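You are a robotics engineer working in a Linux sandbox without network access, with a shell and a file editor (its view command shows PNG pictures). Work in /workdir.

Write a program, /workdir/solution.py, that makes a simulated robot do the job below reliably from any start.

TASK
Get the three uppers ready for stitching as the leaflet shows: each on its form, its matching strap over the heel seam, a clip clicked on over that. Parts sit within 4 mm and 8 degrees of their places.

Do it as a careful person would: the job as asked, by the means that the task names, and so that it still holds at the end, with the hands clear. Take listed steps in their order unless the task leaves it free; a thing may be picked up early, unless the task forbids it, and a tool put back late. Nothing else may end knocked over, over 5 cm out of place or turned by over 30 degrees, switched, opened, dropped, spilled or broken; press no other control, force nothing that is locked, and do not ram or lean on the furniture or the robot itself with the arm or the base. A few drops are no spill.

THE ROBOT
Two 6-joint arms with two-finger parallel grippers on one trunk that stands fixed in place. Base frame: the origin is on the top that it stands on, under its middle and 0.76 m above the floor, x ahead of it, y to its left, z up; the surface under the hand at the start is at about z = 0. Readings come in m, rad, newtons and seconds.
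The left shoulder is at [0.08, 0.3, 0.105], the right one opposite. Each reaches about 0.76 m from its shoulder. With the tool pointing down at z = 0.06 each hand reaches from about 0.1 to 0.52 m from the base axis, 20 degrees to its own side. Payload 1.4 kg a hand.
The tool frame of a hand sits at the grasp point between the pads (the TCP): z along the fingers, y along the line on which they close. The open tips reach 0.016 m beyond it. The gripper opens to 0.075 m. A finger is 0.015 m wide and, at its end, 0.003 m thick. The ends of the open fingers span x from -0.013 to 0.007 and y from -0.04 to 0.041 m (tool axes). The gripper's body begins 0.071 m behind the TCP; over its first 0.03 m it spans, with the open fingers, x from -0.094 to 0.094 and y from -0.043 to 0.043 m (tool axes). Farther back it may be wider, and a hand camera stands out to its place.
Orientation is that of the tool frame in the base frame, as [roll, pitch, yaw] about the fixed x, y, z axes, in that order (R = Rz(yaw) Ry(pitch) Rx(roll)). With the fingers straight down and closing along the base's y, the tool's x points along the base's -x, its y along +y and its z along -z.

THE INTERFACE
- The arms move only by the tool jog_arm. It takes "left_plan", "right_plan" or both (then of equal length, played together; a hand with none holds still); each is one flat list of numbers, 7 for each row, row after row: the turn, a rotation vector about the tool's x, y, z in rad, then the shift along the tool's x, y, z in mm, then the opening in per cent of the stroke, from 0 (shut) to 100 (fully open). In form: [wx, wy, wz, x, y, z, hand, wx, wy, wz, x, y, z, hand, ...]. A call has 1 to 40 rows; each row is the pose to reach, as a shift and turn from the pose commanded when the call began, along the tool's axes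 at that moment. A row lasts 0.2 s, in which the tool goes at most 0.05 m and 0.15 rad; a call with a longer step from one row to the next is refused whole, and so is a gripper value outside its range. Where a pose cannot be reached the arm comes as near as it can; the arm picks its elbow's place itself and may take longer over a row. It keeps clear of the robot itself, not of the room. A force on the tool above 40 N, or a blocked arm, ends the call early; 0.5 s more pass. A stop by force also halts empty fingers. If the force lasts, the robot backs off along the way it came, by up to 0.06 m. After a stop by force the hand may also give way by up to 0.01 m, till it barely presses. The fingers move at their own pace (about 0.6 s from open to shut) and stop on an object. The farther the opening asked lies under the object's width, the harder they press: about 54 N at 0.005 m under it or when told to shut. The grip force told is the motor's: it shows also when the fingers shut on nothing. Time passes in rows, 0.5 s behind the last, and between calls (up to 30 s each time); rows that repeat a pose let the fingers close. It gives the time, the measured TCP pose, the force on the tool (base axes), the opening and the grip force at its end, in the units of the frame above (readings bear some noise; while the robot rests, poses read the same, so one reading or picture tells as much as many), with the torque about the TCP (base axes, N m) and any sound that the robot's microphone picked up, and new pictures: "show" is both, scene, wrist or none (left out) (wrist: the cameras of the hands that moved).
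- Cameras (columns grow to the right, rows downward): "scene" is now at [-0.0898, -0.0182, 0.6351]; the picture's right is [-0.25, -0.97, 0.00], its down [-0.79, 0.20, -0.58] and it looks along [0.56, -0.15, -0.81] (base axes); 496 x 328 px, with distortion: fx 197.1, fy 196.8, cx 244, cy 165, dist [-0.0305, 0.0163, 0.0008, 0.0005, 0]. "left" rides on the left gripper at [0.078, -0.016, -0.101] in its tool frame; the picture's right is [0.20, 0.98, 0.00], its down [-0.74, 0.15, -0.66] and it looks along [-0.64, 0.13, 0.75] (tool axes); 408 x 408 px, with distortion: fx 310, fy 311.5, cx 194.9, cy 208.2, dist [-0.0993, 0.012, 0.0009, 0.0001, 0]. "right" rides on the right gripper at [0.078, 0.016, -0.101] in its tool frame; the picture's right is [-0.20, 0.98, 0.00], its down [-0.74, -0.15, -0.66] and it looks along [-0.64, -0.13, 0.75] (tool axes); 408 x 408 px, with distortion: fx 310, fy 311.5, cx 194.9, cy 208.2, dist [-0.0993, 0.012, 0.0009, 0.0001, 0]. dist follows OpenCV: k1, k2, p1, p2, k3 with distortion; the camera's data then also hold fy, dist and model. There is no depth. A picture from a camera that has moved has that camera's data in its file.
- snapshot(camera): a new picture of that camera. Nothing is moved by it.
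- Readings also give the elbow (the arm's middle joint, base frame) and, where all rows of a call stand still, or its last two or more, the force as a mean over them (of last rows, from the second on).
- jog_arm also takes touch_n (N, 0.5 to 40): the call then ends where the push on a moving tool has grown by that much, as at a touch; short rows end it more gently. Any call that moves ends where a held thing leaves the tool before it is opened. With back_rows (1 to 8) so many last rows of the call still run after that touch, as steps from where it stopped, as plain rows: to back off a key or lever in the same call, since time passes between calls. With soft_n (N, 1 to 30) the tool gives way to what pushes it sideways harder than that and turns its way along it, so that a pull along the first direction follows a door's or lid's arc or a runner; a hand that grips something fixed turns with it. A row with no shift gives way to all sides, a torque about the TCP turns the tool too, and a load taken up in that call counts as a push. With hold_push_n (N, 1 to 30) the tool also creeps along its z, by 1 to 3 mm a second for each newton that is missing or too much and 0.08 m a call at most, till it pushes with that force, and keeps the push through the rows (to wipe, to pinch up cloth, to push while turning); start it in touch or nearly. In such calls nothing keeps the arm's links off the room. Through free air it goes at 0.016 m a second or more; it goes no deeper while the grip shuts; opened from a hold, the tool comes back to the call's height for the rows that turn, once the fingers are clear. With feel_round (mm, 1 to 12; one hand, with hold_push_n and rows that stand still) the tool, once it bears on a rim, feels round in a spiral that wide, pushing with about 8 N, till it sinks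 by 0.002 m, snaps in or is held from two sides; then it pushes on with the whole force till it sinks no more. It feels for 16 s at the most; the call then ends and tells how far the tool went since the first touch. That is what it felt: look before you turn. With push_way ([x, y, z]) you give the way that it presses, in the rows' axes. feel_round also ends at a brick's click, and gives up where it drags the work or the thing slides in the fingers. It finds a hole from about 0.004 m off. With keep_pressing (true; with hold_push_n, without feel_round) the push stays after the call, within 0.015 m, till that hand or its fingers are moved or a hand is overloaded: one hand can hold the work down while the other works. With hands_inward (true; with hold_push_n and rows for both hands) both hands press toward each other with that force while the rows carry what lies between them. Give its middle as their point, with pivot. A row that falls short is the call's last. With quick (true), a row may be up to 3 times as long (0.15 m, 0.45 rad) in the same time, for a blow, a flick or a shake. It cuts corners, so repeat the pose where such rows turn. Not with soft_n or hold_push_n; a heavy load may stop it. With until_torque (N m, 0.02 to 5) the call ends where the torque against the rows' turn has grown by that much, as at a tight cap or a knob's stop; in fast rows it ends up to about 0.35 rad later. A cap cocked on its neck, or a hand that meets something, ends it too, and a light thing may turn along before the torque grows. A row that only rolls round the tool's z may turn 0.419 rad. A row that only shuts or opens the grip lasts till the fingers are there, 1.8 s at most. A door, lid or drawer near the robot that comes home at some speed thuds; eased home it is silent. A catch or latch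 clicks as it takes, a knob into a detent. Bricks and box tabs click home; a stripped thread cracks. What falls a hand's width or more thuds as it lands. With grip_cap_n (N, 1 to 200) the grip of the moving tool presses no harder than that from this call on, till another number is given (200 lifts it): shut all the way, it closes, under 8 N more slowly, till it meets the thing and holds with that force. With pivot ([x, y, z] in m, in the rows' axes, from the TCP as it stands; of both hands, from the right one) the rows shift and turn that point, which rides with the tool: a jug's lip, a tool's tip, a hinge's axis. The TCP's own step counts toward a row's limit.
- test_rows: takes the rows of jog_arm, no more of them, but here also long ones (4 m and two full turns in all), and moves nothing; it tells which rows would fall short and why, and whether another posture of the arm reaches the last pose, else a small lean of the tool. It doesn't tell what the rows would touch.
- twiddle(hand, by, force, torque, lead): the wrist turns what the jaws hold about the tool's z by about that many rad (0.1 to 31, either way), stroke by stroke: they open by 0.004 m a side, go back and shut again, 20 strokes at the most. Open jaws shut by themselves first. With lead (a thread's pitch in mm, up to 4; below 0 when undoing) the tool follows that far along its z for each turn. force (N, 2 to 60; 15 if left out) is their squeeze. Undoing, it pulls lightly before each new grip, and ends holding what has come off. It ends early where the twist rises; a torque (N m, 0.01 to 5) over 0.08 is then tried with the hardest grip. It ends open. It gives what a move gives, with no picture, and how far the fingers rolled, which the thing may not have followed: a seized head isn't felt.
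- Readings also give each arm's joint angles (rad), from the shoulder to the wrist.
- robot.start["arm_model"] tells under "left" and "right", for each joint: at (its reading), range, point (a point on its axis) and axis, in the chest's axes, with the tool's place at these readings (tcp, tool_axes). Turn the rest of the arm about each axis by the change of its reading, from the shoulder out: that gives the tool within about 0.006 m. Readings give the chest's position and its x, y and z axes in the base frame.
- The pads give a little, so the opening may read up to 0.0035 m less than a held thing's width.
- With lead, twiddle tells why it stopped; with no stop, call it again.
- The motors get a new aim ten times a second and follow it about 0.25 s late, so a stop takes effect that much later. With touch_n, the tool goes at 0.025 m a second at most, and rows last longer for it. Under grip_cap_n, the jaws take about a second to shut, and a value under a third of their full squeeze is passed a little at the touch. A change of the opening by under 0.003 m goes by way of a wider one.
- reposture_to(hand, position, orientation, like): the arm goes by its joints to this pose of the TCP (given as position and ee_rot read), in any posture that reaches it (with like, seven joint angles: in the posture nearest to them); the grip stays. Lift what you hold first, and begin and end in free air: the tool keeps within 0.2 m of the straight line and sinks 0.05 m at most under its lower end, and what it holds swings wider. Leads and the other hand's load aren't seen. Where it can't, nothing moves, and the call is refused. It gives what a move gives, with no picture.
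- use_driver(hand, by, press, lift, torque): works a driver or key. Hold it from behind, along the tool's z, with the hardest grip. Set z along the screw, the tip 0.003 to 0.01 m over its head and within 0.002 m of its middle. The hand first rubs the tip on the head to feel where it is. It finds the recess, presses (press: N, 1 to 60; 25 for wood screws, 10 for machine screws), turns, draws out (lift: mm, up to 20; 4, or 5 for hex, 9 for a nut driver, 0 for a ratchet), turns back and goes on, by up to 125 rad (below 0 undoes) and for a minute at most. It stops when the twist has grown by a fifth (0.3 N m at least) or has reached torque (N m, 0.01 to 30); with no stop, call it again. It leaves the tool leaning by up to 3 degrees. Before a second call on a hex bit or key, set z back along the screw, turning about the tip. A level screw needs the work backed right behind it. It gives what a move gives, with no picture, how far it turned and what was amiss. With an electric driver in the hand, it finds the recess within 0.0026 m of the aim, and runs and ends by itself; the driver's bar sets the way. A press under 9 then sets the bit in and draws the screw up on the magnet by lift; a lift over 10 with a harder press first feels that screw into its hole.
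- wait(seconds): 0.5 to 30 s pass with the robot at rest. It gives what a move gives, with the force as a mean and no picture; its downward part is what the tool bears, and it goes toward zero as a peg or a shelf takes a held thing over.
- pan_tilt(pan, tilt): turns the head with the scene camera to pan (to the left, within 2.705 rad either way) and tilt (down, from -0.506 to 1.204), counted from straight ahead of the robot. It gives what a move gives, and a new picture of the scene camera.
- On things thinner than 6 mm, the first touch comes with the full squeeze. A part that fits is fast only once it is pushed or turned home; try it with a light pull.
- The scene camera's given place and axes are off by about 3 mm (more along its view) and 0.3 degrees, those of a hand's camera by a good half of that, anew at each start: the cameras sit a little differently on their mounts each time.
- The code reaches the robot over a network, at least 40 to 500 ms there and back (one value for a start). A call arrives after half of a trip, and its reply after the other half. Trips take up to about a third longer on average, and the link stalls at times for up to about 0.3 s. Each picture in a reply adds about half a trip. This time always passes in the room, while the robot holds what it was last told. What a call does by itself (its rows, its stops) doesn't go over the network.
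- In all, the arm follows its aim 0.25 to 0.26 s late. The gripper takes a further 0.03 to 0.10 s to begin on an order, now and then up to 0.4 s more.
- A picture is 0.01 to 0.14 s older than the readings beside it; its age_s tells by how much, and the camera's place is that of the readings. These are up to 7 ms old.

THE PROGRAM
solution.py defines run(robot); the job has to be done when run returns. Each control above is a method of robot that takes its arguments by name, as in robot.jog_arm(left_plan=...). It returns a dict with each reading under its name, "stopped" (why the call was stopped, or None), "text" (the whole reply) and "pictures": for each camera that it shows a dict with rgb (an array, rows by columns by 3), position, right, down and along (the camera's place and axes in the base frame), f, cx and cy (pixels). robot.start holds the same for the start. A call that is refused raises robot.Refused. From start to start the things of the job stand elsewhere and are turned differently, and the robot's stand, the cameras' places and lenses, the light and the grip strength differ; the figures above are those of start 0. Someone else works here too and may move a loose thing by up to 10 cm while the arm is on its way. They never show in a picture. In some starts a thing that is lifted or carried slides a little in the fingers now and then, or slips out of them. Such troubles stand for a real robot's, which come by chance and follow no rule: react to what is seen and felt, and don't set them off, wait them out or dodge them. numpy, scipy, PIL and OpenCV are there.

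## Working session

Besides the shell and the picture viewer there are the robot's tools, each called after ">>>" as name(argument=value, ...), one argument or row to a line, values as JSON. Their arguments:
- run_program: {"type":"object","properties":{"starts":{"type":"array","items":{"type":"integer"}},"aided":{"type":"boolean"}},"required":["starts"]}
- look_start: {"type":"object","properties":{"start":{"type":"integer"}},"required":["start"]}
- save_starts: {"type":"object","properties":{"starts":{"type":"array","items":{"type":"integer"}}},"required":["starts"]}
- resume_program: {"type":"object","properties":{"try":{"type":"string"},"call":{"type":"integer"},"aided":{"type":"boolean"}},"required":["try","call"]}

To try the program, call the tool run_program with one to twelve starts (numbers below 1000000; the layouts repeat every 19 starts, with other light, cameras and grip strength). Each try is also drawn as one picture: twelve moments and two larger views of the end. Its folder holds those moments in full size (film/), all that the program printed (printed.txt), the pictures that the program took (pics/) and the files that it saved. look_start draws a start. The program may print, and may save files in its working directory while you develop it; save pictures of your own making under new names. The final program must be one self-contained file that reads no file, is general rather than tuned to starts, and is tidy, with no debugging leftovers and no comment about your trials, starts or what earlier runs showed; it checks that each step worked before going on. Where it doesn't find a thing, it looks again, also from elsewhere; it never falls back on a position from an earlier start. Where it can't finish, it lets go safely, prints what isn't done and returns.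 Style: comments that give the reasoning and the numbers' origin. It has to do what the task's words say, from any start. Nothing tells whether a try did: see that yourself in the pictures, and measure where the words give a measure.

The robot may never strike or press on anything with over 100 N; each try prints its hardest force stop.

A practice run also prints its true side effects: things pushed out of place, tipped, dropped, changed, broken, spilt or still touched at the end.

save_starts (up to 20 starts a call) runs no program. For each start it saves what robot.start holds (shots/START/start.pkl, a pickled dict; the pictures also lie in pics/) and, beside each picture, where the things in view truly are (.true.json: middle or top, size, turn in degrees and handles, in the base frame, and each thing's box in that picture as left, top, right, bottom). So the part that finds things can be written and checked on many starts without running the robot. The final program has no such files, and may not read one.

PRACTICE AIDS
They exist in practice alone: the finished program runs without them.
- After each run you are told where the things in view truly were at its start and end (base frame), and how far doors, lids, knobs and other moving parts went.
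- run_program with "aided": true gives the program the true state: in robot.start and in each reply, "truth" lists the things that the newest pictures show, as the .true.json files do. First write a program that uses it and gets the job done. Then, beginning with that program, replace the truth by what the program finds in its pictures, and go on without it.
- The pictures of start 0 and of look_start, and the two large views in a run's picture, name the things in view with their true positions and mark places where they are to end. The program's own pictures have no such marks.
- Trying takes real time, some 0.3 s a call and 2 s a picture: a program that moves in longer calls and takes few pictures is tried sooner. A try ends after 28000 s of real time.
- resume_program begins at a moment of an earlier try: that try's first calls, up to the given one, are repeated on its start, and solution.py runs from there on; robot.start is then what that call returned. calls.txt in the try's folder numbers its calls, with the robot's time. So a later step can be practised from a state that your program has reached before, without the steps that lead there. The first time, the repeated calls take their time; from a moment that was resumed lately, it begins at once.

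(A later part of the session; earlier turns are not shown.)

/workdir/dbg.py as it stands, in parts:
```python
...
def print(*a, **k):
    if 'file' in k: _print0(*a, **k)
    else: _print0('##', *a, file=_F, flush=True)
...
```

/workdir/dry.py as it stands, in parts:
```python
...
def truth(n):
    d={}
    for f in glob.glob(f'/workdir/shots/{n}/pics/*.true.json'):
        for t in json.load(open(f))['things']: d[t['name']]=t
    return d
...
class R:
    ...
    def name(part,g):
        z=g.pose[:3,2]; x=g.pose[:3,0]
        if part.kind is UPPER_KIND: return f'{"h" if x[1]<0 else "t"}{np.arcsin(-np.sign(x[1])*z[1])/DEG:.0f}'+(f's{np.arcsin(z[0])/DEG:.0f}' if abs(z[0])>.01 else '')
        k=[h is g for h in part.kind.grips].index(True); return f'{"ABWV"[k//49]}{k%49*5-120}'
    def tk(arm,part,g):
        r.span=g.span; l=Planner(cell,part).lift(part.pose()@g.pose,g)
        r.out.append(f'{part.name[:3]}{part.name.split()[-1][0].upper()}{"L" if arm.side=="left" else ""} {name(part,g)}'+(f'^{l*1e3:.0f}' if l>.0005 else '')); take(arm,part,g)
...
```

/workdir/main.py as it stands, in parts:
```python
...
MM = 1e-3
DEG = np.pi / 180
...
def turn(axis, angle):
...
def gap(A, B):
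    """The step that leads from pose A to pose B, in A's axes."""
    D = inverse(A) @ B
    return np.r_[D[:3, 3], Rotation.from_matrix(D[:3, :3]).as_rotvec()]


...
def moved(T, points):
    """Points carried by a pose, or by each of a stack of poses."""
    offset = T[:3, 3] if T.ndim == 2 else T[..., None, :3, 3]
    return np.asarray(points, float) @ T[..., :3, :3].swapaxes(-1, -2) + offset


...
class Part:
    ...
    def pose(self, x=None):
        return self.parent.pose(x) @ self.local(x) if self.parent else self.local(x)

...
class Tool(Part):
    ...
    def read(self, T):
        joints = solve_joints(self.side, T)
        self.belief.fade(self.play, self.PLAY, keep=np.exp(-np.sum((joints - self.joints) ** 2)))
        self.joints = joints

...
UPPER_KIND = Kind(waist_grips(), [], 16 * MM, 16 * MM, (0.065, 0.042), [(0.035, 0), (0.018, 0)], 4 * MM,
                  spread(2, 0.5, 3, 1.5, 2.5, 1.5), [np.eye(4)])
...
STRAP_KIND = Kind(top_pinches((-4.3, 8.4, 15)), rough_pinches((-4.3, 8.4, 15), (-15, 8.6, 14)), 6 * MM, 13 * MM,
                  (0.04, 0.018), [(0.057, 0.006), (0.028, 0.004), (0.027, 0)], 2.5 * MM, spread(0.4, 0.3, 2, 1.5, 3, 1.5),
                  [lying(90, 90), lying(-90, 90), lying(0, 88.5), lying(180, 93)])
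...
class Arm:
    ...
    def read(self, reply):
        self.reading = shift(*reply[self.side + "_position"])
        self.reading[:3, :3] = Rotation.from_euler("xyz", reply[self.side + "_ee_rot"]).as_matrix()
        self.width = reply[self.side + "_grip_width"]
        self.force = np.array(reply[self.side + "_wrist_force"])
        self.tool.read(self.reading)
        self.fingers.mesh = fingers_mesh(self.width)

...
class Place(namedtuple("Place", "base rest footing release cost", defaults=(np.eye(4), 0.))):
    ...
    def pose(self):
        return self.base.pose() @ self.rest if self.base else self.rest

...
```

```bash
cd /workdir && cat dbg.py dry.py dryall.sh reach.py off.py ev.sh build.py pickmap.py
```

```text
# ---- development only
import pickle as _pk, time as _tm, traceback as _tb
np.set_printoptions(precision=1, suppress=True, linewidth=200)
_LOG, _N, _U = [], [0], np.array([1e3, 1e3, 1e3, 57.3, 57.3, 57.3])
_F = open('trace.txt', 'w')
def _t(*a): print(*a, file=_F, flush=True)
_PARTS, _STATES = [], {}
def _wrap(cls, name):
    def deco(f):
        old = getattr(cls, name); setattr(cls, name, lambda self, *a, **k: f(old, self, *a, **k))
    return deco
@_wrap(Part, '__init__')
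def _(old, self, *a, **k): old(self, *a, **k); _PARTS.append(self)
def _ix(p): return None if p is None else _PARTS.index(p)
def _state(self, camera, subjects):
    _N[0] += 1
    _STATES[_N[0]] = dict(x=self.belief.x.copy(), P=self.belief.P.astype(np.float32), parts=[(_ix(p.parent), p.anchor, p.sigma) for p in _PARTS], call=len(_LOG),
        arms={s: (a.tool.joints, a.width, _ix(a.held)) for s, a in self.arms.items()}, camera=_ix(camera), subjects=[_ix(p) for p in subjects])
_IN = [None]
@_wrap(Cell, 'fit')
def _(old, self, view, camera, subjects, start=None):
    f = old(self, view, camera, subjects, start)
    if _IN[0] is not None: _IN[0].append(f'{f.matched[subjects[0]]}/{f.shown[subjects[0]]}'); return f
    _state(self, camera, subjects)
    _t(f'  fit{_N[0]} c{len(_LOG)}', ' '.join(f'{p.name}:{f.matched[p]}/{f.shown[p]}' for p in subjects), 'cam', gap(camera.pose(), camera.pose(f.x))*_U)
    return f
@_wrap(Cell, 'search')
def _(old, self, view, camera, part, guesses):
    _state(self, camera, [part]); _IN[0] = []; t = _tm.process_time()
    try: ok = old(self, view, camera, part, guesses)
    finally: fits, _IN[0] = _IN[0], None
    _t(f'  search{_N[0]} c{len(_LOG)} {part.name} {ok} {_tm.process_time()-t:.0f}s', *fits, *([part.parent and part.parent.name, gap(np.eye(4), part.pose())*_U, 'sig', part.sigma[2]*1e3] if ok else []))
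    return ok
def _pack(r):
    r = dict(r)
    if r.get('pictures'): r['pictures'] = {n: dict(p, rgb=cv2.imencode('.png', p['rgb'])[1]) for n, p in r['pictures'].items()}
    return r
@_wrap(Cell, 'call')
def _(old, self, control, **k):
    r = old(self, control, **k); _LOG.append((control, k, _pack(r)))
    odd = [l for l in r['text'].split('\n') if not l.startswith(('left_', 'right_', 'chest', 'head', 'time', 'right joints', 'left joints'))]
    if control == 'jog_arm':
        s = 'right' if 'right_plan' in k else 'left'; a = self.arms[s]
        _t(f'c{len(_LOG)} t{r["time"]:.0f} {s[0]} n{len(k[s+"_plan"])//7}', a.tool.pose()[:3, 3]*1e3, 'F', a.force, f'w{a.width*1e3:.1f}', *odd)
    elif odd and control != 'snapshot': _t(control, *odd)
    return r
@_wrap(Cell, '__init__')
def _(old, self, robot): old(self, robot); globals()['_CELL'] = self
@_wrap(Job, 'take')
def _(old, self, arm, part, g):
    k = [h is g for h in part.kind.grips].index(True)
    print('take', part.name, arm.side, f'{"ht"[k//35]}{(8,0,16,-8,22)[k%35//7]}s{(0,8,-8,15,-15,22,-22)[k%7]}' if part.kind is UPPER_KIND else f'{"ABWV"[k//49]}{k%49*5-120}', 'from', part.parent and part.parent.name, gap(np.eye(4), part.pose())*_U)
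    old(self, arm, part, g)
@_wrap(Job, 'put')
def _(old, self, arm, place):
    print('put', arm.held.name, 'on', place.base and place.base.name, gap(np.eye(4), place.pose())*_U, 'tilt', round(np.arcsin(place.release[0, 2])/DEG)); old(self, arm, place)
@_wrap(Job, 'let_go')
def _(old, self, arm, place):
    print('let go', arm.held.name, 'off', gap(place.pose() @ place.release, arm.held.pose())*_U); old(self, arm, place)
@_wrap(Watch, 'check_hold')
def _(old, self, arm, base=None):
    old(self, arm, base); print('hold', arm.held.name, gap(inverse(arm.grasp.hold), arm.held.local())*_U)
@_wrap(Watch, 'inspect')
def _(old, self, upper):
    old(self, upper)
    print('inspect', upper.name, gap(SEAT[upper.paint], upper.local())*_U if upper.parent else 'astray', *[x for r in self.cell.riders(upper) for x in (r.name, gap(HOOK[upper.paint], r.local())*_U)])
_print0 = print
def print(*a, **k):
    if 'file' in k: _print0(*a, **k)
    else: _print0('##', *a, file=_F, flush=True)
_run0 = run
def run(robot):
    t = _tm.process_time()
    try: _run0(robot)
    except Exception: _print0(_tb.format_exc().strip().split('\n')[-1]); print('\n'.join(l for l in _tb.format_exc().split('\n') if '^^' not in l and '~~' not in l)[-900:])
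    _print0(*[l.strip()[3:].replace('Trouble: the ', '')[:70] for l in open('trace.txt') if l.startswith(('## Trouble', '## Not', '## All'))][-6:], sep=' | ')
    for p in _CELL.things:
        if p.known(): _t('END', p.name, p.pose()[:3, 3]*1e3, round(heading(p.pose())/DEG, 1), p.parent and p.parent.name)
    _t('arm', _CELL.belief.x[_CELL.arms['right'].tool.slots][12:]/DEG)
    print('calls', len(_LOG), 'cpu', round(_tm.process_time()-t), 'time', _CELL.reply['time'])
    _pk.dump((_pack(robot.start), _LOG), open('log.pkl', 'wb')); _pk.dump(_STATES, open('states.pkl', 'wb'))
"""Dry run with an ideal arm and no vision: checks logic, reach and routes."""
import sys,pickle,json,glob,time,numpy as np
import main as M
from main import *
np.set_printoptions(precision=0,suppress=True,linewidth=200)
def truth(n):
    d={}
    for f in glob.glob(f'/workdir/shots/{n}/pics/*.true.json'):
        for t in json.load(open(f))['things']: d[t['name']]=t
    return d
EXTRA={1:dict(centre=[.255,-.675],yaw=-55),6:dict(centre=[.24,-.62],yaw=-90),11:dict(centre=[.059,-.611],yaw=-122),18:dict(centre=[.266,-.609],yaw=-76)}
class R:
    class Refused(Exception): pass
    def __init__(s,n):
        s.start=pickle.load(open(f'/workdir/shots/{n}/start.pkl','rb')); s.r={k:v for k,v in s.start.items() if k!='pictures'}; s.rows=0; s.calls=0; s.worst=[]; s.out=[]
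    def pan_tilt(s,**k): return dict(s.r,pictures={'scene':None})
    def snapshot(s,camera): return {'pictures':{camera:None}}
    def jog_arm(s,**k):
        side='right' if 'right_plan' in k else 'left'; rows=np.reshape(k[side+'_plan'],(-1,7)); arm=s.cell.arms[side]; T0=P=arm.reading; s.calls+=1
        assert len(rows)<=40
        for r in rows:
            T=T0@step(np.r_[r[3:6]*MM,r[:3]]); d=apart(P,T); P=T; s.rows+=1
            if d[0]>0.05 or d[1]>0.15: raise s.Refused(f'step {d*1e3}')
            m=joint_margin(solve_joints(side,T))
            if m<-0.001: s.out.append(f'unreachable row {T[:3,3]*1e3} {m:.3f}')
            if len(rows)>10:
                pts=moved(T,np.vstack([BODY[::2],arm.fingers.mesh.points]+([moved(arm.held.local(),arm.held.mesh.points[::10])] if arm.held else [])))
                B=s.cell.obstacles(arm.held); c=np.array([clearance(pts,[b]) for b in B]); s.worst.append((c.min(),f'c{s.calls} box{np.unravel_index(c.argmin(),c.shape)[0]} {T[:3,3]*1e3}'))
        s.r[side+'_position']=T[:3,3]; s.r[side+'_ee_rot']=Rotation.from_matrix(T[:3,:3]).as_euler('xyz')
        o=rows[-1,6]/100*0.075
        s.r[side+'_grip_width']=o if o>0 else s.span
        s.r['heard']='snap' if arm.held and arm.held.kind is CLIP_KIND and 0.06<arm.held.pose()[2,3]<0.073 and len(rows)==1 else None
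        return dict(s.r,stopped=None)
def setup(n):
    t=truth(n); r=R(n); job=Job(r); cell=r.cell=job.cell
    if 'strap holder' not in t: t['strap holder']=EXTRA[n]
    if 'red moulded upper' not in t: t['red moulded upper']=dict(centre=[.42,-.6],yaw=-170)
    def P(k): return shift(*t[k]['centre'][:2])@turn(Z,t[k]['yaw']*DEG)
    L=np.array(t['leaflet']['centre'][:2]); bx=0.34 if L[0]>0.57 else 0.29; by=min((-0.229,-0.28,-0.33,-0.38),key=lambda y:abs(y-(L[1]-0.012)))
    def find(*parts):
        for p in parts:
            p.put(None,shift(bx,by)@turn(Z,-90*DEG) if p is cell.board else P('strap holder') if p is cell.holder else P(NAMES[p.paint]+' moulded upper'),ON_TABLE)
        for a in cell.arms.values(): a.park()
    cell.find=find; cell.snap=lambda arm:setattr(cell,'view',None); cell.look=lambda arm,*w,**k:(setattr(cell,'view',None),[])[1]
    def search(view,camera,part,guesses):
        if part.kind is STRAP_KIND: part.put(cell.holder,STRAP_SLOTS[[BLACK,BLUE,RED].index(part.paint)],ON_EDGE)
        return True
    cell.search=search; job.watch.refind=lambda *a:None
    take,put=job.take,job.put
    def name(part,g):
        z=g.pose[:3,2]; x=g.pose[:3,0]
        if part.kind is UPPER_KIND: return f'{"h" if x[1]<0 else "t"}{np.arcsin(-np.sign(x[1])*z[1])/DEG:.0f}'+(f's{np.arcsin(z[0])/DEG:.0f}' if abs(z[0])>.01 else '')
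        k=[h is g for h in part.kind.grips].index(True); return f'{"ABWV"[k//49]}{k%49*5-120}'
    def tk(arm,part,g):
        r.span=g.span; l=Planner(cell,part).lift(part.pose()@g.pose,g)
        r.out.append(f'{part.name[:3]}{part.name.split()[-1][0].upper()}{"L" if arm.side=="left" else ""} {name(part,g)}'+(f'^{l*1e3:.0f}' if l>.0005 else '')); take(arm,part,g)
    def pt(arm,p):
        part=arm.held; l=Planner(cell,part).lift(p.pose()@p.release@inverse(part.local()),arm.grasp)
        if l>.0005: r.out[-1]+=f'v{l*1e3:.0f}'
        if p.cost or p.base is cell.holder: r.out[-1]+=f'>{p.base.name[:5] if p.base else p.pose()[:2,3]*1e3}'+(f'/{np.arcsin(p.release[0,2])/DEG:.0f}' if p.release[0,2] else '')
        put(arm,p)
    job.take,job.put=tk,pt
    M.print=lambda *a,**k: r.out.append(a[0]) if not a[0].startswith('All') else None
    return r,job,cell
def dry(n):
    r,job,cell=setup(n); t0=time.time(); job.work(); job.finish()
    w=sorted(r.worst)[0]
    print(n,f'{time.time()-t0:.0f}s c{r.calls} r{r.rows} clr {w[0]*1e3:.0f}',' | '.join(r.out[:16]),flush=True)
if __name__=='__main__':
    for n in sys.argv[1:] or range(19): dry(int(n))
export OMP_NUM_THREADS=1 OPENBLAS_NUM_THREADS=1; (python3 dry.py 0 1 2 3 4 5 6 7 8 9 > v/d1.txt 2>&1 &  python3 dry.py 10 11 12 13 14 15 16 17 18 > v/d2.txt 2>&1; wait); cat v/d1.txt v/d2.txt | cut -c1-400 | head -50
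"""Planner statistics for fallen parts."""
from dry import *
from collections import Counter
rng=np.random.default_rng(int(sys.argv[1]))
for n in map(int,sys.argv[2:]):
    r,job,cell=setup(n); cell.find(cell.board,cell.holder,*cell.uppers.values())
    for p,u in cell.uppers.items(): u.put(cell.board,SEAT[p],ON_FORM)
    for k,p in enumerate([BLACK,BLUE,RED]): cell.straps[p].put(cell.holder,STRAP_SLOTS[k],ON_EDGE)
    for kind in 'SC':
        if kind=='C':
            for p,u in cell.uppers.items(): cell.straps[p].put(u,HOOK[p],ON_EDGE)
        for ri in ((0,2,3) if kind=='S' else (0,1)):
            paint=[RED,BLACK,BLUE][rng.integers(3)]; part=cell.straps[paint] if kind=='S' else cell.clips[0]; keep=(part.parent,part.anchor,part.sigma)
            rel=Relief(cell.others(part))
            while True:
                a,b=cell.holder.pose()[:3,3],(cell.uppers[paint].pose()@HOOK[paint])[:3,3]; c=a+(b-a)*rng.random()+rng.normal(0,.04,3)
                T=shift(*c[:2])@turn(Z,rng.random()*6.28)@part.kind.rests[ri]; pts=moved(T,part.mesh.points); h=rel.under(pts)
                if np.ptp(h)<.001 and h.max()<.03 and clearance(pts+[0,0,.02],cell.fixtures()[2:]).min()>0: break
            part.put(None,resting(part,T,h.max()),FALLEN); out=[]; t=time.time(); goals=job.goals(part,cell.uppers[paint]); p0=part.pose()[:3,3]*1e3
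            for _ in range(5):
                pl=Planner(cell,part)
                try: arm,g,p=pl.next_move(goals)
                except Trouble: out.append('NONE'); break
                k=[h is g for h in part.kind.grips].index(True)
                out.append(f'{"ABWV"[k//49]}{k%49*5-120}{"L"*(arm.side=="left")}>'+(p.base.name[:5] if p.base else 'table')+(f'/{np.arcsin(p.release[0,2])/DEG:.0f}' if p.release[0,2] else '')+f'({pl.cost:.1f})')
                if any(p is q for q in goals): break
                part.put(p.base,p.rest,p.footing)
            print(n,kind,ri,NAMES[paint],p0,*out,f'{time.time()-t:.0f}s',flush=True); part.put(*keep)
"""Restore the state before a fit of a run: cell, view, camera, subjects = restore(run, n)."""
import pickle,numpy as np,cv2,types
import main as M
from main import *
from PIL import Image
from mont import mont,save
np.set_printoptions(precision=1, suppress=True, linewidth=200)
U=np.array([1e3,1e3,1e3,57.3,57.3,57.3])
PARTS=[]
_p=Part.__init__
def _pi(s,*a,**k): _p(s,*a,**k); PARTS.append(s)
Part.__init__=_pi
_c={}
def load(run):
    if run not in _c: _c[run]=(pickle.load(open(f'/workdir/runs/{run}/log.pkl','rb')),pickle.load(open(f'/workdir/runs/{run}/states.pkl','rb')))
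    return _c[run]
def restore(run,n):
    (start,log),states=load(run); st=states[n]; PARTS.clear()
    cell=Cell(types.SimpleNamespace(start=start))
    cell.belief.x=st['x'].copy(); cell.belief.P=st['P'].astype(float)
    for p,(par,anc,sig) in zip(PARTS,st['parts']): p.parent=None if par is None else PARTS[par]; p.anchor=anc; p.sigma=next((s for s in (ON_EDGE,ON_FORM,ON_TABLE,FALLEN,ASTRAY) if (s==sig).all()),sig)
    for s,(j,w,h) in st['arms'].items():
        a=cell.arms[s]; a.tool.joints=j; a.width=w; a.held=None if h is None else PARTS[h]; a.fingers.mesh=fingers_mesh(w); a.reading=chain(s,j)[-1]
    cam=PARTS[st['camera']]; name=cam.name.split()[0].replace('head','scene')
    pic=next(r['pictures'][name] for _,_,r in log[:st['call']][::-1] if name in (r.get('pictures') or {}))
    pic=dict(pic,rgb=cv2.imdecode(pic['rgb'],1)); cell.shade.mesh=POLE+cell.arms['right'].outline(1)+cell.arms['left'].outline(1)
    view=cell.view=cell.overview(pic) if name=='scene' else View(pic)
    return cell,view,cam,[PARTS[k] for k in st['subjects']]
def draw(fit,k=2,gamma=0.75,r=13):
    v = fit.view; im = cv2.resize((255*(v.rgb/255)**gamma).astype(np.uint8), None, fx=k, fy=k, interpolation=cv2.INTER_CUBIC)
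    for part, o in zip(fit.subjects, fit.outlines):
        T = inverse(fit.camera.pose(fit.x)) @ part.pose(fit.x); uv = v.pixel(moved(T, o.points)); e = abs(o.misses(T)[0])
        for u, m, c, s in zip(uv, e, o.clear, o.sure):
            cv2.circle(im, tuple(np.round(((u+.5)*k-.5)*16).astype(int)), r, (0, 255, 0) if c > 0.3 and m < 1 else (255, 0, 255) if s else (0,255,255), -1, cv2.LINE_AA, 4)
    return im[::-1, ::-1].copy() if 'head' not in fit.camera.name else im
def crop(fit,part,k=5,half=70,**kw):
    im=draw(fit,k,**kw); T=inverse(fit.camera.pose(fit.x))@part.pose(fit.x)
    c=fit.view.size-1-fit.view.pixel(moved(T,part.mesh.points.mean(0))); c=np.clip(c,half,fit.view.size-half).astype(int)
    return im[(c[1]-half)*k:(c[1]+half)*k,(c[0]-half)*k:(c[0]+half)*k]

def render(cell,view,cam,parts=None,k=2):
    """The picture with the believed outlines."""
    im=cv2.resize((255*(view.rgb/255)**0.75).astype(np.uint8),None,fx=k,fy=k,interpolation=cv2.INTER_CUBIC)
    things=[t for t in cell.things+cam.blinds if t.known()]; items=[(t.mesh,inverse(cam.pose())@t.pose()) for t in things]
    for n,t in enumerate(things):
        if t in cam.blinds or (parts and t not in parts): continue
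        for u in Outline(view,items,n).found: cv2.circle(im,tuple(np.round(((u+.5)*k-.5)*16).astype(int)),12,(0,255,0),-1,cv2.LINE_AA,4)
    return im[::-1,::-1].copy() if 'head' not in cam.name else im
if __name__=='__main__':
    import sys
    ims=[]
    for n in sys.argv[2:]:
        cell,view,cam,subs=restore(sys.argv[1],int(n))
        im=draw(cell.fit(view,cam,subs),r=11) if all(s.known() for s in subs) else render(cell,view,cam)
        im=cv2.resize(im,None,fx=.75,fy=.75,interpolation=cv2.INTER_AREA); cv2.putText(im,n,(5,20),0,.6,(255,255,0),2); ims.append(cv2.copyMakeBorder(im,0,612-im.shape[0],0,max(612-im.shape[1],0),0)[:,:612])
    c=min(3,len(ims)); ims+=[ims[0]*0]*(-len(ims)%c)
    Image.fromarray(np.vstack([np.hstack(ims[i:i+c]) for i in range(0,len(ims),c)])).save('/workdir/v/a.png')
#!/bin/bash
# events of a run prefix: ev.sh 013
for d in runs/$1_start*; do echo "== $d $(grep '## calls' $d/trace.txt)"; grep -n "## Trouble\|## Not\|Error\|stopped\|short\|heard: [^s]\|reach" $d/trace.txt | cut -c1-${2:-150} | head -${3:-8}; done
import glob,sys
src=''.join(open(f).read() for f in sorted(glob.glob('/workdir/src/p*.py')))
open('/workdir/main.py','w').write(src.rstrip()+'\n')
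open('/workdir/solution.py','w').write(src.rstrip()+'\n'+''.join('\n\n'+open(f).read() for f in sys.argv[1:]))
import dis,builtins,types,importlib
sys.path.insert(0,'/workdir'); M=importlib.import_module('main'); used=set()
def walk(c):
    for i in dis.get_instructions(c):
        if i.opname in('LOAD_GLOBAL','LOAD_NAME','LOAD_ATTR'): used.add(i.argval)
        if i.opname=='LOAD_GLOBAL' and not hasattr(M,i.argval) and not hasattr(builtins,i.argval): print('UNDEFINED',i.argval,c.co_name)
    for k in c.co_consts:
        if isinstance(k,types.CodeType): walk(k)
walk(compile(src,'main','exec'))
un=[n for n in vars(M) if not n.startswith('__') and n not in used and n!='run']+[n for c in vars(M).values() if isinstance(c,type) and c.__module__=='main' for n in vars(c) if not n.startswith('_') and n not in used]
if un: print('unused',un)
from dry import *
from multiprocessing import Pool
n=int(sys.argv[1]); r,job,cell=setup(n); cell.find(cell.board,cell.holder,*cell.uppers.values())
for p,u in cell.uppers.items(): u.put(cell.board,SEAT[p],ON_FORM)
for k,p in enumerate([BLACK,BLUE,RED]): cell.straps[p].put(cell.holder,STRAP_SLOTS[k],ON_EDGE)
part=cell.straps[RED] if sys.argv[2]=='S' else cell.clips[0]; pl=Planner(cell,part); rel=pl.relief; rng=np.random.default_rng(0); Ts=[]
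while len(Ts)<3000:
    c=rng.random(2)*[.33,.6]+[.07,-.65]; ri=rng.integers(4 if sys.argv[2]=='S' else 3)
    T=shift(*c)@turn(Z,rng.random()*6.28)@part.kind.rests[ri]@shift(*-part.mesh.points.mean(0)); pts=moved(T,part.mesh.points); h=rel.under(pts)
    if np.ptp(h)<.004 and h.max()<.03 and clearance(pts+[0,0,.01],cell.fixtures()[2:]).min()>0: Ts.append(resting(part,T,h.max()))
a=pl.taking(part.kind.grips,Ts).min((1,2)); b=pl.taking(part.kind.rough,Ts).min((1,2))
im=np.repeat((255-np.clip(rel.exact*2500,0,200)).astype(np.uint8)[...,None],3,2); im=cv2.resize(im,None,fx=2,fy=2,interpolation=0)
for T,x,y in zip(Ts,a,b):
    q=rel.squares(moved(T,[(0,0,part.mesh.points[:,2].max()),(0,0,part.mesh.points[:,2].min()*.3)]))*2
    cv2.line(im,tuple(q[0]),tuple(q[1]),(0,160,0) if x<9 else (0,0,255) if y<9 else (255,0,0),2)
print((a<9).mean(),(np.minimum(a,b)<9).mean())
from PIL import Image; Image.fromarray(im[660:2000,480:1260].transpose(1,0,2)[::-1,::-1]).save(f'v/pm{sys.argv[2]}.png')
```

```bash
cd /workdir && python3 - <<'EOF'
import re
G='''def gname(part, g):
    z, x, y = g.hold[:3, 2], g.hold[:3, 0], g.hold[:3, 1]
    if part.kind is UPPER_KIND:
        z, x = g.pose[:3, 2], g.pose[:3, 0]
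        return f'{"h" if x[1]<0 else "t"}{np.arcsin(-np.sign(x[1])*z[1])/DEG:.0f}'+(f's{np.arcsin(z[0])/DEG:.0f}' if abs(z[0])>.01 else '')
    yaw = np.arctan2(-y[0], y[1]); z = turn(Z, -yaw)[:3, :3] @ z; d = gap(g.hold, g.pose)[3:]/DEG
    return f'{"AWBV"[round(yaw/DEG/90)%4]}{np.arctan2(z[0], -z[2])/DEG:.0f}' + (f'r{d[2]:.0f}s{d[0]:.0f}' if g.opening-g.span < .01399 or abs(d).max() > 1 else '') + ('low' if moved(g.hold, [1.4*MM, 0, .011])[2] < (-.01 if part.kind is STRAP_KIND else 0) else '')
'''
s=open('dbg.py').read()
s=s.replace("_PARTS, _STATES = [], {}\n","_PARTS, _STATES = [], {}\n"+G)
a=s.index("    k = [h is g for h in part.kind.grips]"); b=s.index("    old(self, arm, part, g)")
s=s[:a]+"    print('take', part.name, arm.side, gname(part, g), 'from', part.parent and part.parent.name, gap(np.eye(4), part.pose())*_U)\n"+s[b:]
open('dbg.py','w').write(s)
s=open('dry.py').read()
a=s.index("    def name(part,g):"); b=s.index("    def tk(")
s=s[:a]+"    name=gname\n"+s[b:]
s=s.replace("def truth(n):",G+"def truth(n):")
open('dry.py','w').write(s)
s=open('reach.py').read()
s=s.replace("                k=[h is g for h in part.kind.grips].index(True)\n","").replace('''{"ABWV"[k//49]}{k%49*5-120}''','{gname(part,g)}')
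open('reach.py','w').write(s)
EOF
python3 build.py dbg.py; time bash dryall.sh
```

```text
unused ['poses', 'shifts']
0 39s c251 r1098 clr 5 blaU h8 | bluU h16s-8^1 | redU h8 | redS A10>black | redS B10 | blaS A10 | bluS A15v1 | cliC A10 | cliC A10 | cliC A10
1 29s c219 r994 clr 8 blaU h8 | bluU h8 | redU h16s-8^1 | redS A10 | blaS A10 | bluS A15v1 | cliC A10 | cliC A10 | cliC A10
2 26s c214 r917 clr 11 blaU h8 | bluU h-8 | redU h8 | redS A15 | blaS A10 | bluS A15v1 | cliC A10 | cliC A10 | cliC A10
3 46s c251 r1153 clr 12 blaU h8 | bluU h8 | redU h8 | redS A5>black | redS B10 | blaS A5 | bluS A0v3 | cliC A5 | cliC A10 | cliC A5
4 47s c213 r915 clr 8 blaU h8 | bluU h16 | redU h8 | redS A-5v2 | blaS A10 | bluS A15v1 | cliC A10 | cliC A10 | cliC A10
5 49s c244 r1119 clr 10 blaU h8 | bluU h22 | redU h8 | redS A0>holde/25 | redS B10 | blaS A10 | bluS A15v1 | cliC A10 | cliC A10 | cliC A10
6 39s c250 r1062 clr 13 blaU h8 | bluU h-8 | redU h16 | redS A10>black | redS B10 | blaS A10 | bluS A15v1 | cliC A10 | cliC A10 | cliC A10
7 28s c216 r974 clr -6 blaU h-8 | bluU h8 | redU h8 | redS A-5v2 | blaS A10 | bluS A15v1 | cliC A10 | cliC A10 | cliC A10
8 33s c249 r1104 clr 13 blaU h8^7 | bluU h8 | redU h8 | redS A10>black | redS B10 | blaS A10 | bluS A15v1 | cliC A10 | cliC A10 | cliC A10
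9 32s c250 r1063 clr 2 blaU h8 | bluU h22 | redU h8s-8 | redS A10>black | redS B10 | blaS A10 | bluS A15v1 | cliC A10 | cliC A10 | cliC A10
10 29s c212 r914 clr 7 blaU h8 | bluU h22s-7^1v8 | redU h8 | redS A-10v3 | blaS A10 | bluS A15v1 | cliC A10 | cliC A10 | cliC A10
11 38s c238 r1109 clr 14 blaU h8 | bluU t8>[300.  90.] | bluU h8 | redU h8 | redS A5 | blaS A-10v3 | bluS A10v1 | cliC A5 | cliC A5 | cliC A10
12 46s c274 r1195 clr -26 blaU h8 | bluUL h8>[290. 131.] | bluU h8 | redU h0s-15^4 | redS A10>black | redS B10 | blaS A10 | bluS A15v1 | cliC A5 | cliC A10 | cliC A10
13 48s c251 r1081 clr 9 blaU h8 | bluU h16 | redU h0 | redS A10>black | redS B10 | blaS A10 | bluS A15v1 | cliC A5 | cliC A10 | cliC A10
14 36s c216 r1126 clr 14 blaU h-8 | bluU h-8 | redU h8 | redS B-10v3 | blaS B10 | bluS A5v2 | cliC A10 | cliC A5 | cliC A5
15 40s c251 r1058 clr 7 blaU h8 | bluU h22s-14^5 | redU h8 | redS A10>black | redS B10 | blaS A5 | bluS A15v1 | cliC A0 | cliC A10 | cliC A10
16 32s c215 r1058 clr 7 blaU h8 | bluU h0s-15^4 | redU h8 | redS B-5v2 | blaS A10 | bluS A15v1 | cliC A10 | cliC A10 | cliC A10
17 41s c251 r1186 clr 5 blaU h8 | bluU h16s-14^5 | redU h8 | redS A5>black | redS B10 | blaS B-10v3 | bluS A0v3 | cliC A0 | cliC A10 | cliC A5
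18 26s c215 r923 clr 14 blaU h8 | bluU h8 | redU h16 | redS A5 | blaS A10 | bluS A15v1 | cliC A10 | cliC A10 | cliC A10
real	6m8.883s
user	11m34.105s
sys	0m7.894s
```

>>> run_program(
  starts=[3,7,15,17],
)

```text
start 3: the program ran to its end; ended at 697 s after 320 calls; force stops 0; side effects: none; picture: runs/017_start3/film.png
truly, at the start (base frame, m): red moulded upper middle [0.319, -0.593, 0.027], turned -167.0 degrees; red folded strap middle [0.198, -0.572, 0.043], turned -93.0 degrees; black moulded upper middle [0.309, 0.016, 0.028], turned -93.0 degrees; black folded strap middle [0.202, -0.478, 0.043], turned -93.0 degrees; blue moulded upper middle [0.229, 0.157, 0.029], turned -96.0 degrees; blue folded strap middle [0.2, -0.525, 0.043], turned -93.0 degrees; binding clip middle [0.152, -0.476, 0.04], turned -93.0 degrees; binding clip middle [0.15, -0.523, 0.04], turned -93.0 degrees; binding clip middle [0.148, -0.57, 0.04], turned -93.0 degrees; leaflet middle [0.549, -0.221, 0.135], turned -92.0 degrees; white bow middle [0.4, 0.475, 0.005], turned -82.0 degrees; parts rest middle [0.25, 0.512, 0.008], turned -90.0 degrees; steel shank middle [0.19, 0.47, 0.017], turned -90.0 degrees; right insole middle [0.245, 0.55, 0.017], turned -90.0 degrees; strap holder middle [0.175, -0.524, 0.032], turned -93.0 degrees
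truly, at the end (base frame, m): red moulded upper middle [0.291, -0.114, 0.039], turned -90.0 degrees; red folded strap middle [0.177, -0.117, 0.046], turned -88.0 degrees; black moulded upper middle [0.295, -0.23, 0.04], turned -90.0 degrees; black folded strap middle [0.178, -0.229, 0.047], turned -90.0 degrees; blue moulded upper middle [0.297, -0.345, 0.041], turned -90.0 degrees; binding clip middle [0.15, -0.523, 0.04], turned -93.0 degrees; binding clip middle [0.147, -0.57, 0.04], turned -93.0 degrees; strap holder middle [0.175, -0.524, 0.032], turned -93.0 degrees; parts rest middle [0.25, 0.512, 0.008], turned -90.0 degrees; white bow middle [0.4, 0.475, 0.005], turned -82.0 degrees; leaflet middle [0.549, -0.221, 0.135], turned -92.0 degrees
Trouble: no grip gets the blue strap from where it is to its place. | Trouble: no grip gets the blue strap from where it is to its place. | Trouble: no grip gets the blue strap from where it is to its place. | Trouble: no grip gets the blue strap from where it is to its place. | blue strap has left the fingers. | Not done: the blue strap over its seam; a clip on the red upper; a cli

start 7: the program ran to its end; ended at 671 s after 443 calls; force stops 0; side effects: none; picture: runs/017_start7/film.png
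truly, at the start (base frame, m): red moulded upper middle [0.406, -0.543, 0.027], turned -180.0 degrees; red folded strap middle [0.202, -0.599, 0.043], turned -87.0 degrees; black moulded upper middle [0.197, -0.019, 0.028], turned 88.0 degrees; black folded strap middle [0.196, -0.506, 0.043], turned -87.0 degrees; blue moulded upper middle [0.201, 0.194, 0.029], turned 1.0 degrees; blue folded strap middle [0.199, -0.552, 0.043], turned -87.0 degrees; binding clip middle [0.147, -0.509, 0.04], turned -87.0 degrees; binding clip middle [0.149, -0.555, 0.04], turned -87.0 degrees; binding clip middle [0.152, -0.602, 0.04], turned -87.0 degrees; leaflet middle [0.598, -0.267, 0.135], turned -87.0 degrees; gel heel pad middle [0.375, 0.47, 0.018], turned -90.0 degrees; white bow middle [0.45, 0.475, 0.005], turned -82.0 degrees; parts rest middle [0.3, 0.512, 0.008], turned -90.0 degrees; right insole middle [0.295, 0.55, 0.017], turned -90.0 degrees; strap holder middle [0.174, -0.554, 0.032], turned -87.0 degrees; right cup sole middle [0.3, 0.647, 0.007], turned -88.0 degrees
truly, at the end (base frame, m): red moulded upper middle [0.341, -0.115, 0.039], turned -90.0 degrees; black moulded upper middle [0.343, -0.23, 0.04], turned -90.0 degrees; blue moulded upper middle [0.347, -0.344, 0.041], turned -90.0 degrees; binding clip middle [0.227, -0.115, 0.068], turned 89.0 degrees; binding clip middle [0.226, -0.23, 0.07], turned 89.0 degrees; binding clip middle [0.226, -0.344, 0.072], turned -92.0 degrees; forefoot cushion middle [0.313, 0.47, 0.017], turned -90.0 degrees; steel shank middle [0.24, 0.47, 0.017], turned -90.0 degrees; gel heel pad middle [0.375, 0.47, 0.018], turned -90.0 degrees; parts rest middle [0.3, 0.512, 0.008], turned -90.0 degrees; strap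 holder middle [0.174, -0.554, 0.032], turned -87.0 degrees; white bow middle [0.45, 0.475, 0.005], turned -82.0 degrees; leaflet middle [0.598, -0.267, 0.135], turned -87.0 degrees
black upper has moved. | All three uppers are ready for stitching.

start 15: the program ran to its end; ended at 637 s after 447 calls; force stops 0; side effects: none; picture: runs/017_start15/film.png
truly, at the start (base frame, m): red moulded upper middle [0.348, -0.568, 0.027], turned 160.0 degrees; red folded strap middle [0.165, -0.55, 0.043], turned -80.0 degrees; black moulded upper middle [0.291, 0.025, 0.028], turned -86.0 degrees; black folded strap middle [0.149, -0.457, 0.043], turned -80.0 degrees; blue moulded upper middle [0.322, 0.221, 0.029], turned -86.0 degrees; blue folded strap middle [0.157, -0.503, 0.043], turned -80.0 degrees; binding clip middle [0.1, -0.465, 0.04], turned -80.0 degrees; binding clip middle [0.108, -0.512, 0.04], turned -80.0 degrees; binding clip middle [0.115, -0.558, 0.04], turned -80.0 degrees; leaflet middle [0.592, -0.234, 0.135], turned -90.0 degrees; gel heel pad middle [0.375, 0.47, 0.018], turned -90.0 degrees; white bow middle [0.45, 0.475, 0.005], turned -82.0 degrees; parts rest middle [0.3, 0.512, 0.008], turned -90.0 degrees; right insole middle [0.295, 0.55, 0.017], turned -90.0 degrees; strap holder middle [0.132, -0.508, 0.032], turned -80.0 degrees; right cup sole middle [0.3, 0.647, 0.007], turned -88.0 degrees
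truly, at the end (base frame, m): red moulded upper middle [0.34, -0.115, 0.039], turned -89.0 degrees; black moulded upper middle [0.343, -0.23, 0.04], turned -90.0 degrees; blue moulded upper middle [0.347, -0.344, 0.041], turned -90.0 degrees; binding clip middle [0.226, -0.116, 0.068], turned 89.0 degrees; binding clip middle [0.226, -0.23, 0.07], turned 90.0 degrees; binding clip middle [0.226, -0.344, 0.072], turned -92.0 degrees; forefoot cushion middle [0.313, 0.47, 0.017], turned -90.0 degrees; steel shank middle [0.24, 0.47, 0.017], turned -90.0 degrees; gel heel pad middle [0.375, 0.47, 0.018], turned -90.0 degrees; parts rest middle [0.3, 0.512, 0.008], turned -90.0 degrees; strap holder middle [0.132, -0.508, 0.032], turned -80.0 degrees; white bow middle [0.45, 0.475, 0.005], turned -82.0 degrees; leaflet middle [0.592, -0.234, 0.135], turned -90.0 degrees
All three uppers are ready for stitching.

start 17: the program ran to its end; ended at 780 s after 501 calls; force stops 0; side effects: none; picture: runs/017_start17/film.png
truly, at the start (base frame, m): red moulded upper middle [0.427, -0.583, 0.027], turned -165.0 degrees; red folded strap middle [0.169, -0.558, 0.043], turned -103.0 degrees; black moulded upper middle [0.295, 0.052, 0.028], turned -77.0 degrees; black folded strap middle [0.191, -0.467, 0.043], turned -103.0 degrees; blue moulded upper middle [0.302, 0.227, 0.029], turned -83.0 degrees; blue folded strap middle [0.18, -0.513, 0.043], turned -103.0 degrees; binding clip middle [0.142, -0.455, 0.04], turned -103.0 degrees; binding clip middle [0.131, -0.501, 0.04], turned -103.0 degrees; binding clip middle [0.12, -0.547, 0.04], turned -103.0 degrees; leaflet middle [0.549, -0.226, 0.135], turned -90.0 degrees; white bow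 middle [0.4, 0.475, 0.005], turned -82.0 degrees; parts rest middle [0.25, 0.512, 0.008], turned -90.0 degrees; steel shank middle [0.19, 0.47, 0.017], turned -90.0 degrees; right insole middle [0.245, 0.55, 0.017], turned -90.0 degrees; strap holder middle [0.155, -0.507, 0.032], turned -103.0 degrees
truly, at the end (base frame, m): red moulded upper middle [0.29, -0.115, 0.039], turned -89.0 degrees; black moulded upper middle [0.293, -0.23, 0.04], turned -90.0 degrees; blue moulded upper middle [0.296, -0.344, 0.041], turned -90.0 degrees; binding clip middle [0.175, -0.116, 0.068], turned 89.0 degrees; binding clip middle [0.176, -0.23, 0.07], turned 90.0 degrees; binding clip middle [0.176, -0.344, 0.072], turned -93.0 degrees; gel heel pad middle [0.325, 0.47, 0.018], turned -90.0 degrees; forefoot cushion middle [0.263, 0.47, 0.017], turned -90.0 degrees; parts rest middle [0.25, 0.512, 0.008], turned -90.0 degrees; right insole middle [0.245, 0.55, 0.017], turned -90.0 degrees; white bow middle [0.4, 0.475, 0.005], turned -82.0 degrees; strap holder middle [0.155, -0.506, 0.032], turned -103.0 degrees; low heel middle [0.408, 0.647, 0.007], turned -86.0 degrees; leaflet middle [0.549, -0.226, 0.135], turned -90.0 degrees
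red upper has left the fingers. | All three uppers are ready for stitching.
```

```bash
cd /workdir && ls runs | tail -4; grep -n "^##\|search" runs/017_start3/trace.txt | cut -c1-220 | tail -70
```

```text
017_start15
017_start17
017_start3
017_start7
106:## take red upper right h8 from None [ 319.6 -594.1    0.     0.    -0.  -168.2]
124:## hold red upper [-0.7  0.1  1.4  0.4  0.3 -0.2]
125:## put red upper on board [ 289.6 -115.6   12.1   -0.     0.1  -90. ] tilt 0
128:## hold red upper [-0.8  0.   1.3  0.3  0.5 -0.2]
135:## hold red upper [-0.8  0.   1.3  0.3  0.3 -0.2]
143:## let go red upper off [-0.3  1.2  0.7  0.1  0.2  0.1]
148:## inspect red upper [-0.9  0.5  0.   0.   0.   0.1]
151:  search37 c123 holder True 4s 101/103 155/161 146/191 144/192 37/169 None [ 173.4 -525.7   -0.2    0.1    0.   -92.7] sig 0.3
152:  search38 c123 red strap True 0s 43/43 holder [ 196.2 -574.7   63.5    0.2    0.   -92.6] sig 0.3
153:  search39 c123 black strap True 0s 50/50 holder [ 200.9 -479.9   63.6    0.2    0.1  -92.7] sig 0.3
154:  search40 c123 blue strap True 0s 48/48 holder [ 198.5 -527.3   63.6    0.4    0.4  -92.5] sig 0.3
155:## take red strap right A5 from holder [ 196.2 -574.6   63.5    0.2    0.   -92.6]
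168:## hold red strap [-0.5 -0.1  0.7 -1.3  0.2 -0.3]
169:## put red strap on black upper [ 176.1 -228.    68.3   -0.     0.1  -90.3] tilt 0
172:## hold red strap [-0.5 -0.1  0.8 -1.1 -0.1 -0.4]
175:## hold red strap [-0.7 -0.1  1.1 -1.1  0.  -0.1]
181:## hold red strap [-0.8 -0.1  1.1 -1.1 -0.1  0.2]
193:## let go red strap off [-0.8  0.7  3.1  0.  -0.1  0.1]
196:## take red strap right B15 from black upper [ 176.  -228.2   68.6   -0.1    0.2  -90.3]
220:## hold red strap [-0.8 -0.  -0.8 -0.5 -0.4  0. ]
221:## put red strap on red upper [ 175.1 -113.1   66.8   -0.     0.1  -90. ] tilt 0
224:## hold red strap [-0.8  0.  -0.8 -0.6 -0.3 -0.5]
229:## hold red strap [-0.9  0.1 -0.8 -0.6 -0.2 -0.5]
236:## hold red strap [-0.8  0.1 -0.7 -0.7 -0.1 -0.6]
249:## let go red strap off [ 0.1  0.1 -0.   0.1 -0.2 -0.1]
254:## inspect red upper [-1.2  0.2  0.   0.   0.   0. ] red strap [1.7 0.8 0.3 0.3 0.4 0.8]
255:## take black strap right A5 from holder [ 200.5 -479.3   63.7    0.3   -0.   -92.8]
271:## hold black strap [-0.3 -0.1  1.4 -0.3 -0.1  0. ]
272:## put black strap on black upper [ 176.4 -228.6   68.6   -0.1    0.1  -90. ] tilt 0
275:## hold black strap [-0.2 -0.2  1.2 -0.4 -0.2 -0.4]
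278:## hold black strap [-0.2 -0.2  1.2 -0.4 -0.1 -0.6]
285:## hold black strap [-0.  -0.3  1.1 -0.5 -0.3 -0.5]
299:## let go black strap off [-0.5  0.   0.2  0.1  0.1 -0.2]
304:## inspect black upper [-0.1  1.8  0.   0.   0.  -0.1] black strap [-0.8  0.8 -1.   0.2  0.5  0.2]
305:## take blue strap right A0 from holder [ 198.7 -526.9   63.6    0.5    0.1  -92.9]
317:## hold blue strap [-0.3 -0.1 -0.2 -0.9 -0.6 -0.2]
318:## put blue strap on blue upper [ 174.  -343.    69.8   -0.1    0.1  -90.3] tilt 0
320:## Trouble: the blue strap has left the fingers.
326:  search68 c266 blue strap True 22s 10/10 4/6 69/72 33/67 65/71 28/59 None [ 231.7 -388.4   16.2  -87.5   38.8  -37.5] sig 0.4
329:  search70 c268 blue strap True 26s 6/7 2/4 51/55 53/57 52/56 54/62 None [ 232.  -388.8   16.2  -87.1   39.3  -37.1] sig 0.4
330:## take blue strap right V-90r0s0low from None [ 232.  -388.8   16.2  -87.1   39.3  -37.1]
346:## hold blue strap [ 0.1 -0.3 -0.2 -0.4 -1.   3.1]
347:## put blue strap on None [ 302.1 -529.3    4.3  -83.6   48.3  -45.8] tilt 0
353:## Trouble: the blue strap has left the fingers.
359:  search76 c293 blue strap True 18s 69/73 35/79 32/77 66/69 27/68 69/69 69/70 49/107 15/69 39/73 None [ 303.6 -527.6    4.3  -83.2   48.9  -46.3] sig 0.4
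362:  search78 c295 blue strap True 20s 103/104 44/88 35/78 48/70 101/102 103/103 104/104 103/103 57/70 43/86 None [ 303.4 -530.1    4.6  -83.3   49.3  -46.9] sig 0.4
363:## take blue strap right W70 from None [ 303.4 -530.1    4.6  -83.3   49.3  -46.9]
386:## hold blue strap [ 0.1  3.7 -1.4 -0.6 -0.1  3.6]
387:## put blue strap on holder [ 197.7 -527.1   63.4    0.6   -0.1  -93.1] tilt 0
391:  search84 c319 holder False 1s 0/0 0/0 0/1 0/0 0/0
392:## Trouble: the holder is not where it was.
393:## Trouble: no grip gets the blue strap from where it is to its place.
394:## Trouble: no grip gets the blue strap from where it is to its place.
395:## Trouble: no grip gets the blue strap from where it is to its place.
396:## Trouble: no grip gets the blue strap from where it is to its place.
397:## Trouble: no grip gets the blue strap from where it is to its place.
398:## Trouble: no grip gets the blue strap from where it is to its place.
399:## Trouble: no grip gets the blue strap from where it is to its place.
400:## Trouble: no grip gets the blue strap from where it is to its place.
401:## Trouble: no grip gets the blue strap from where it is to its place.
402:## Trouble: no grip gets the blue strap from where it is to its place.
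403:## Trouble: no grip gets the blue strap from where it is to its place.
404:## Trouble: no grip gets the blue strap from where it is to its place.
405:## Trouble: no grip gets the blue strap from where it is to its place.
406:## Trouble: no grip gets the blue strap from where it is to its place.
407:## Trouble: no grip gets the blue strap from where it is to its place.
408:## Trouble: no grip gets the blue strap from where it is to its place.
410:## Trouble: the blue strap has left the fingers.
411:## Not done: the blue strap over its seam; a clip on the red upper; a clip on the black upper; a clip on the blue upper; the last look at all three.
419:## calls 320 cpu 395 time 697.2
```

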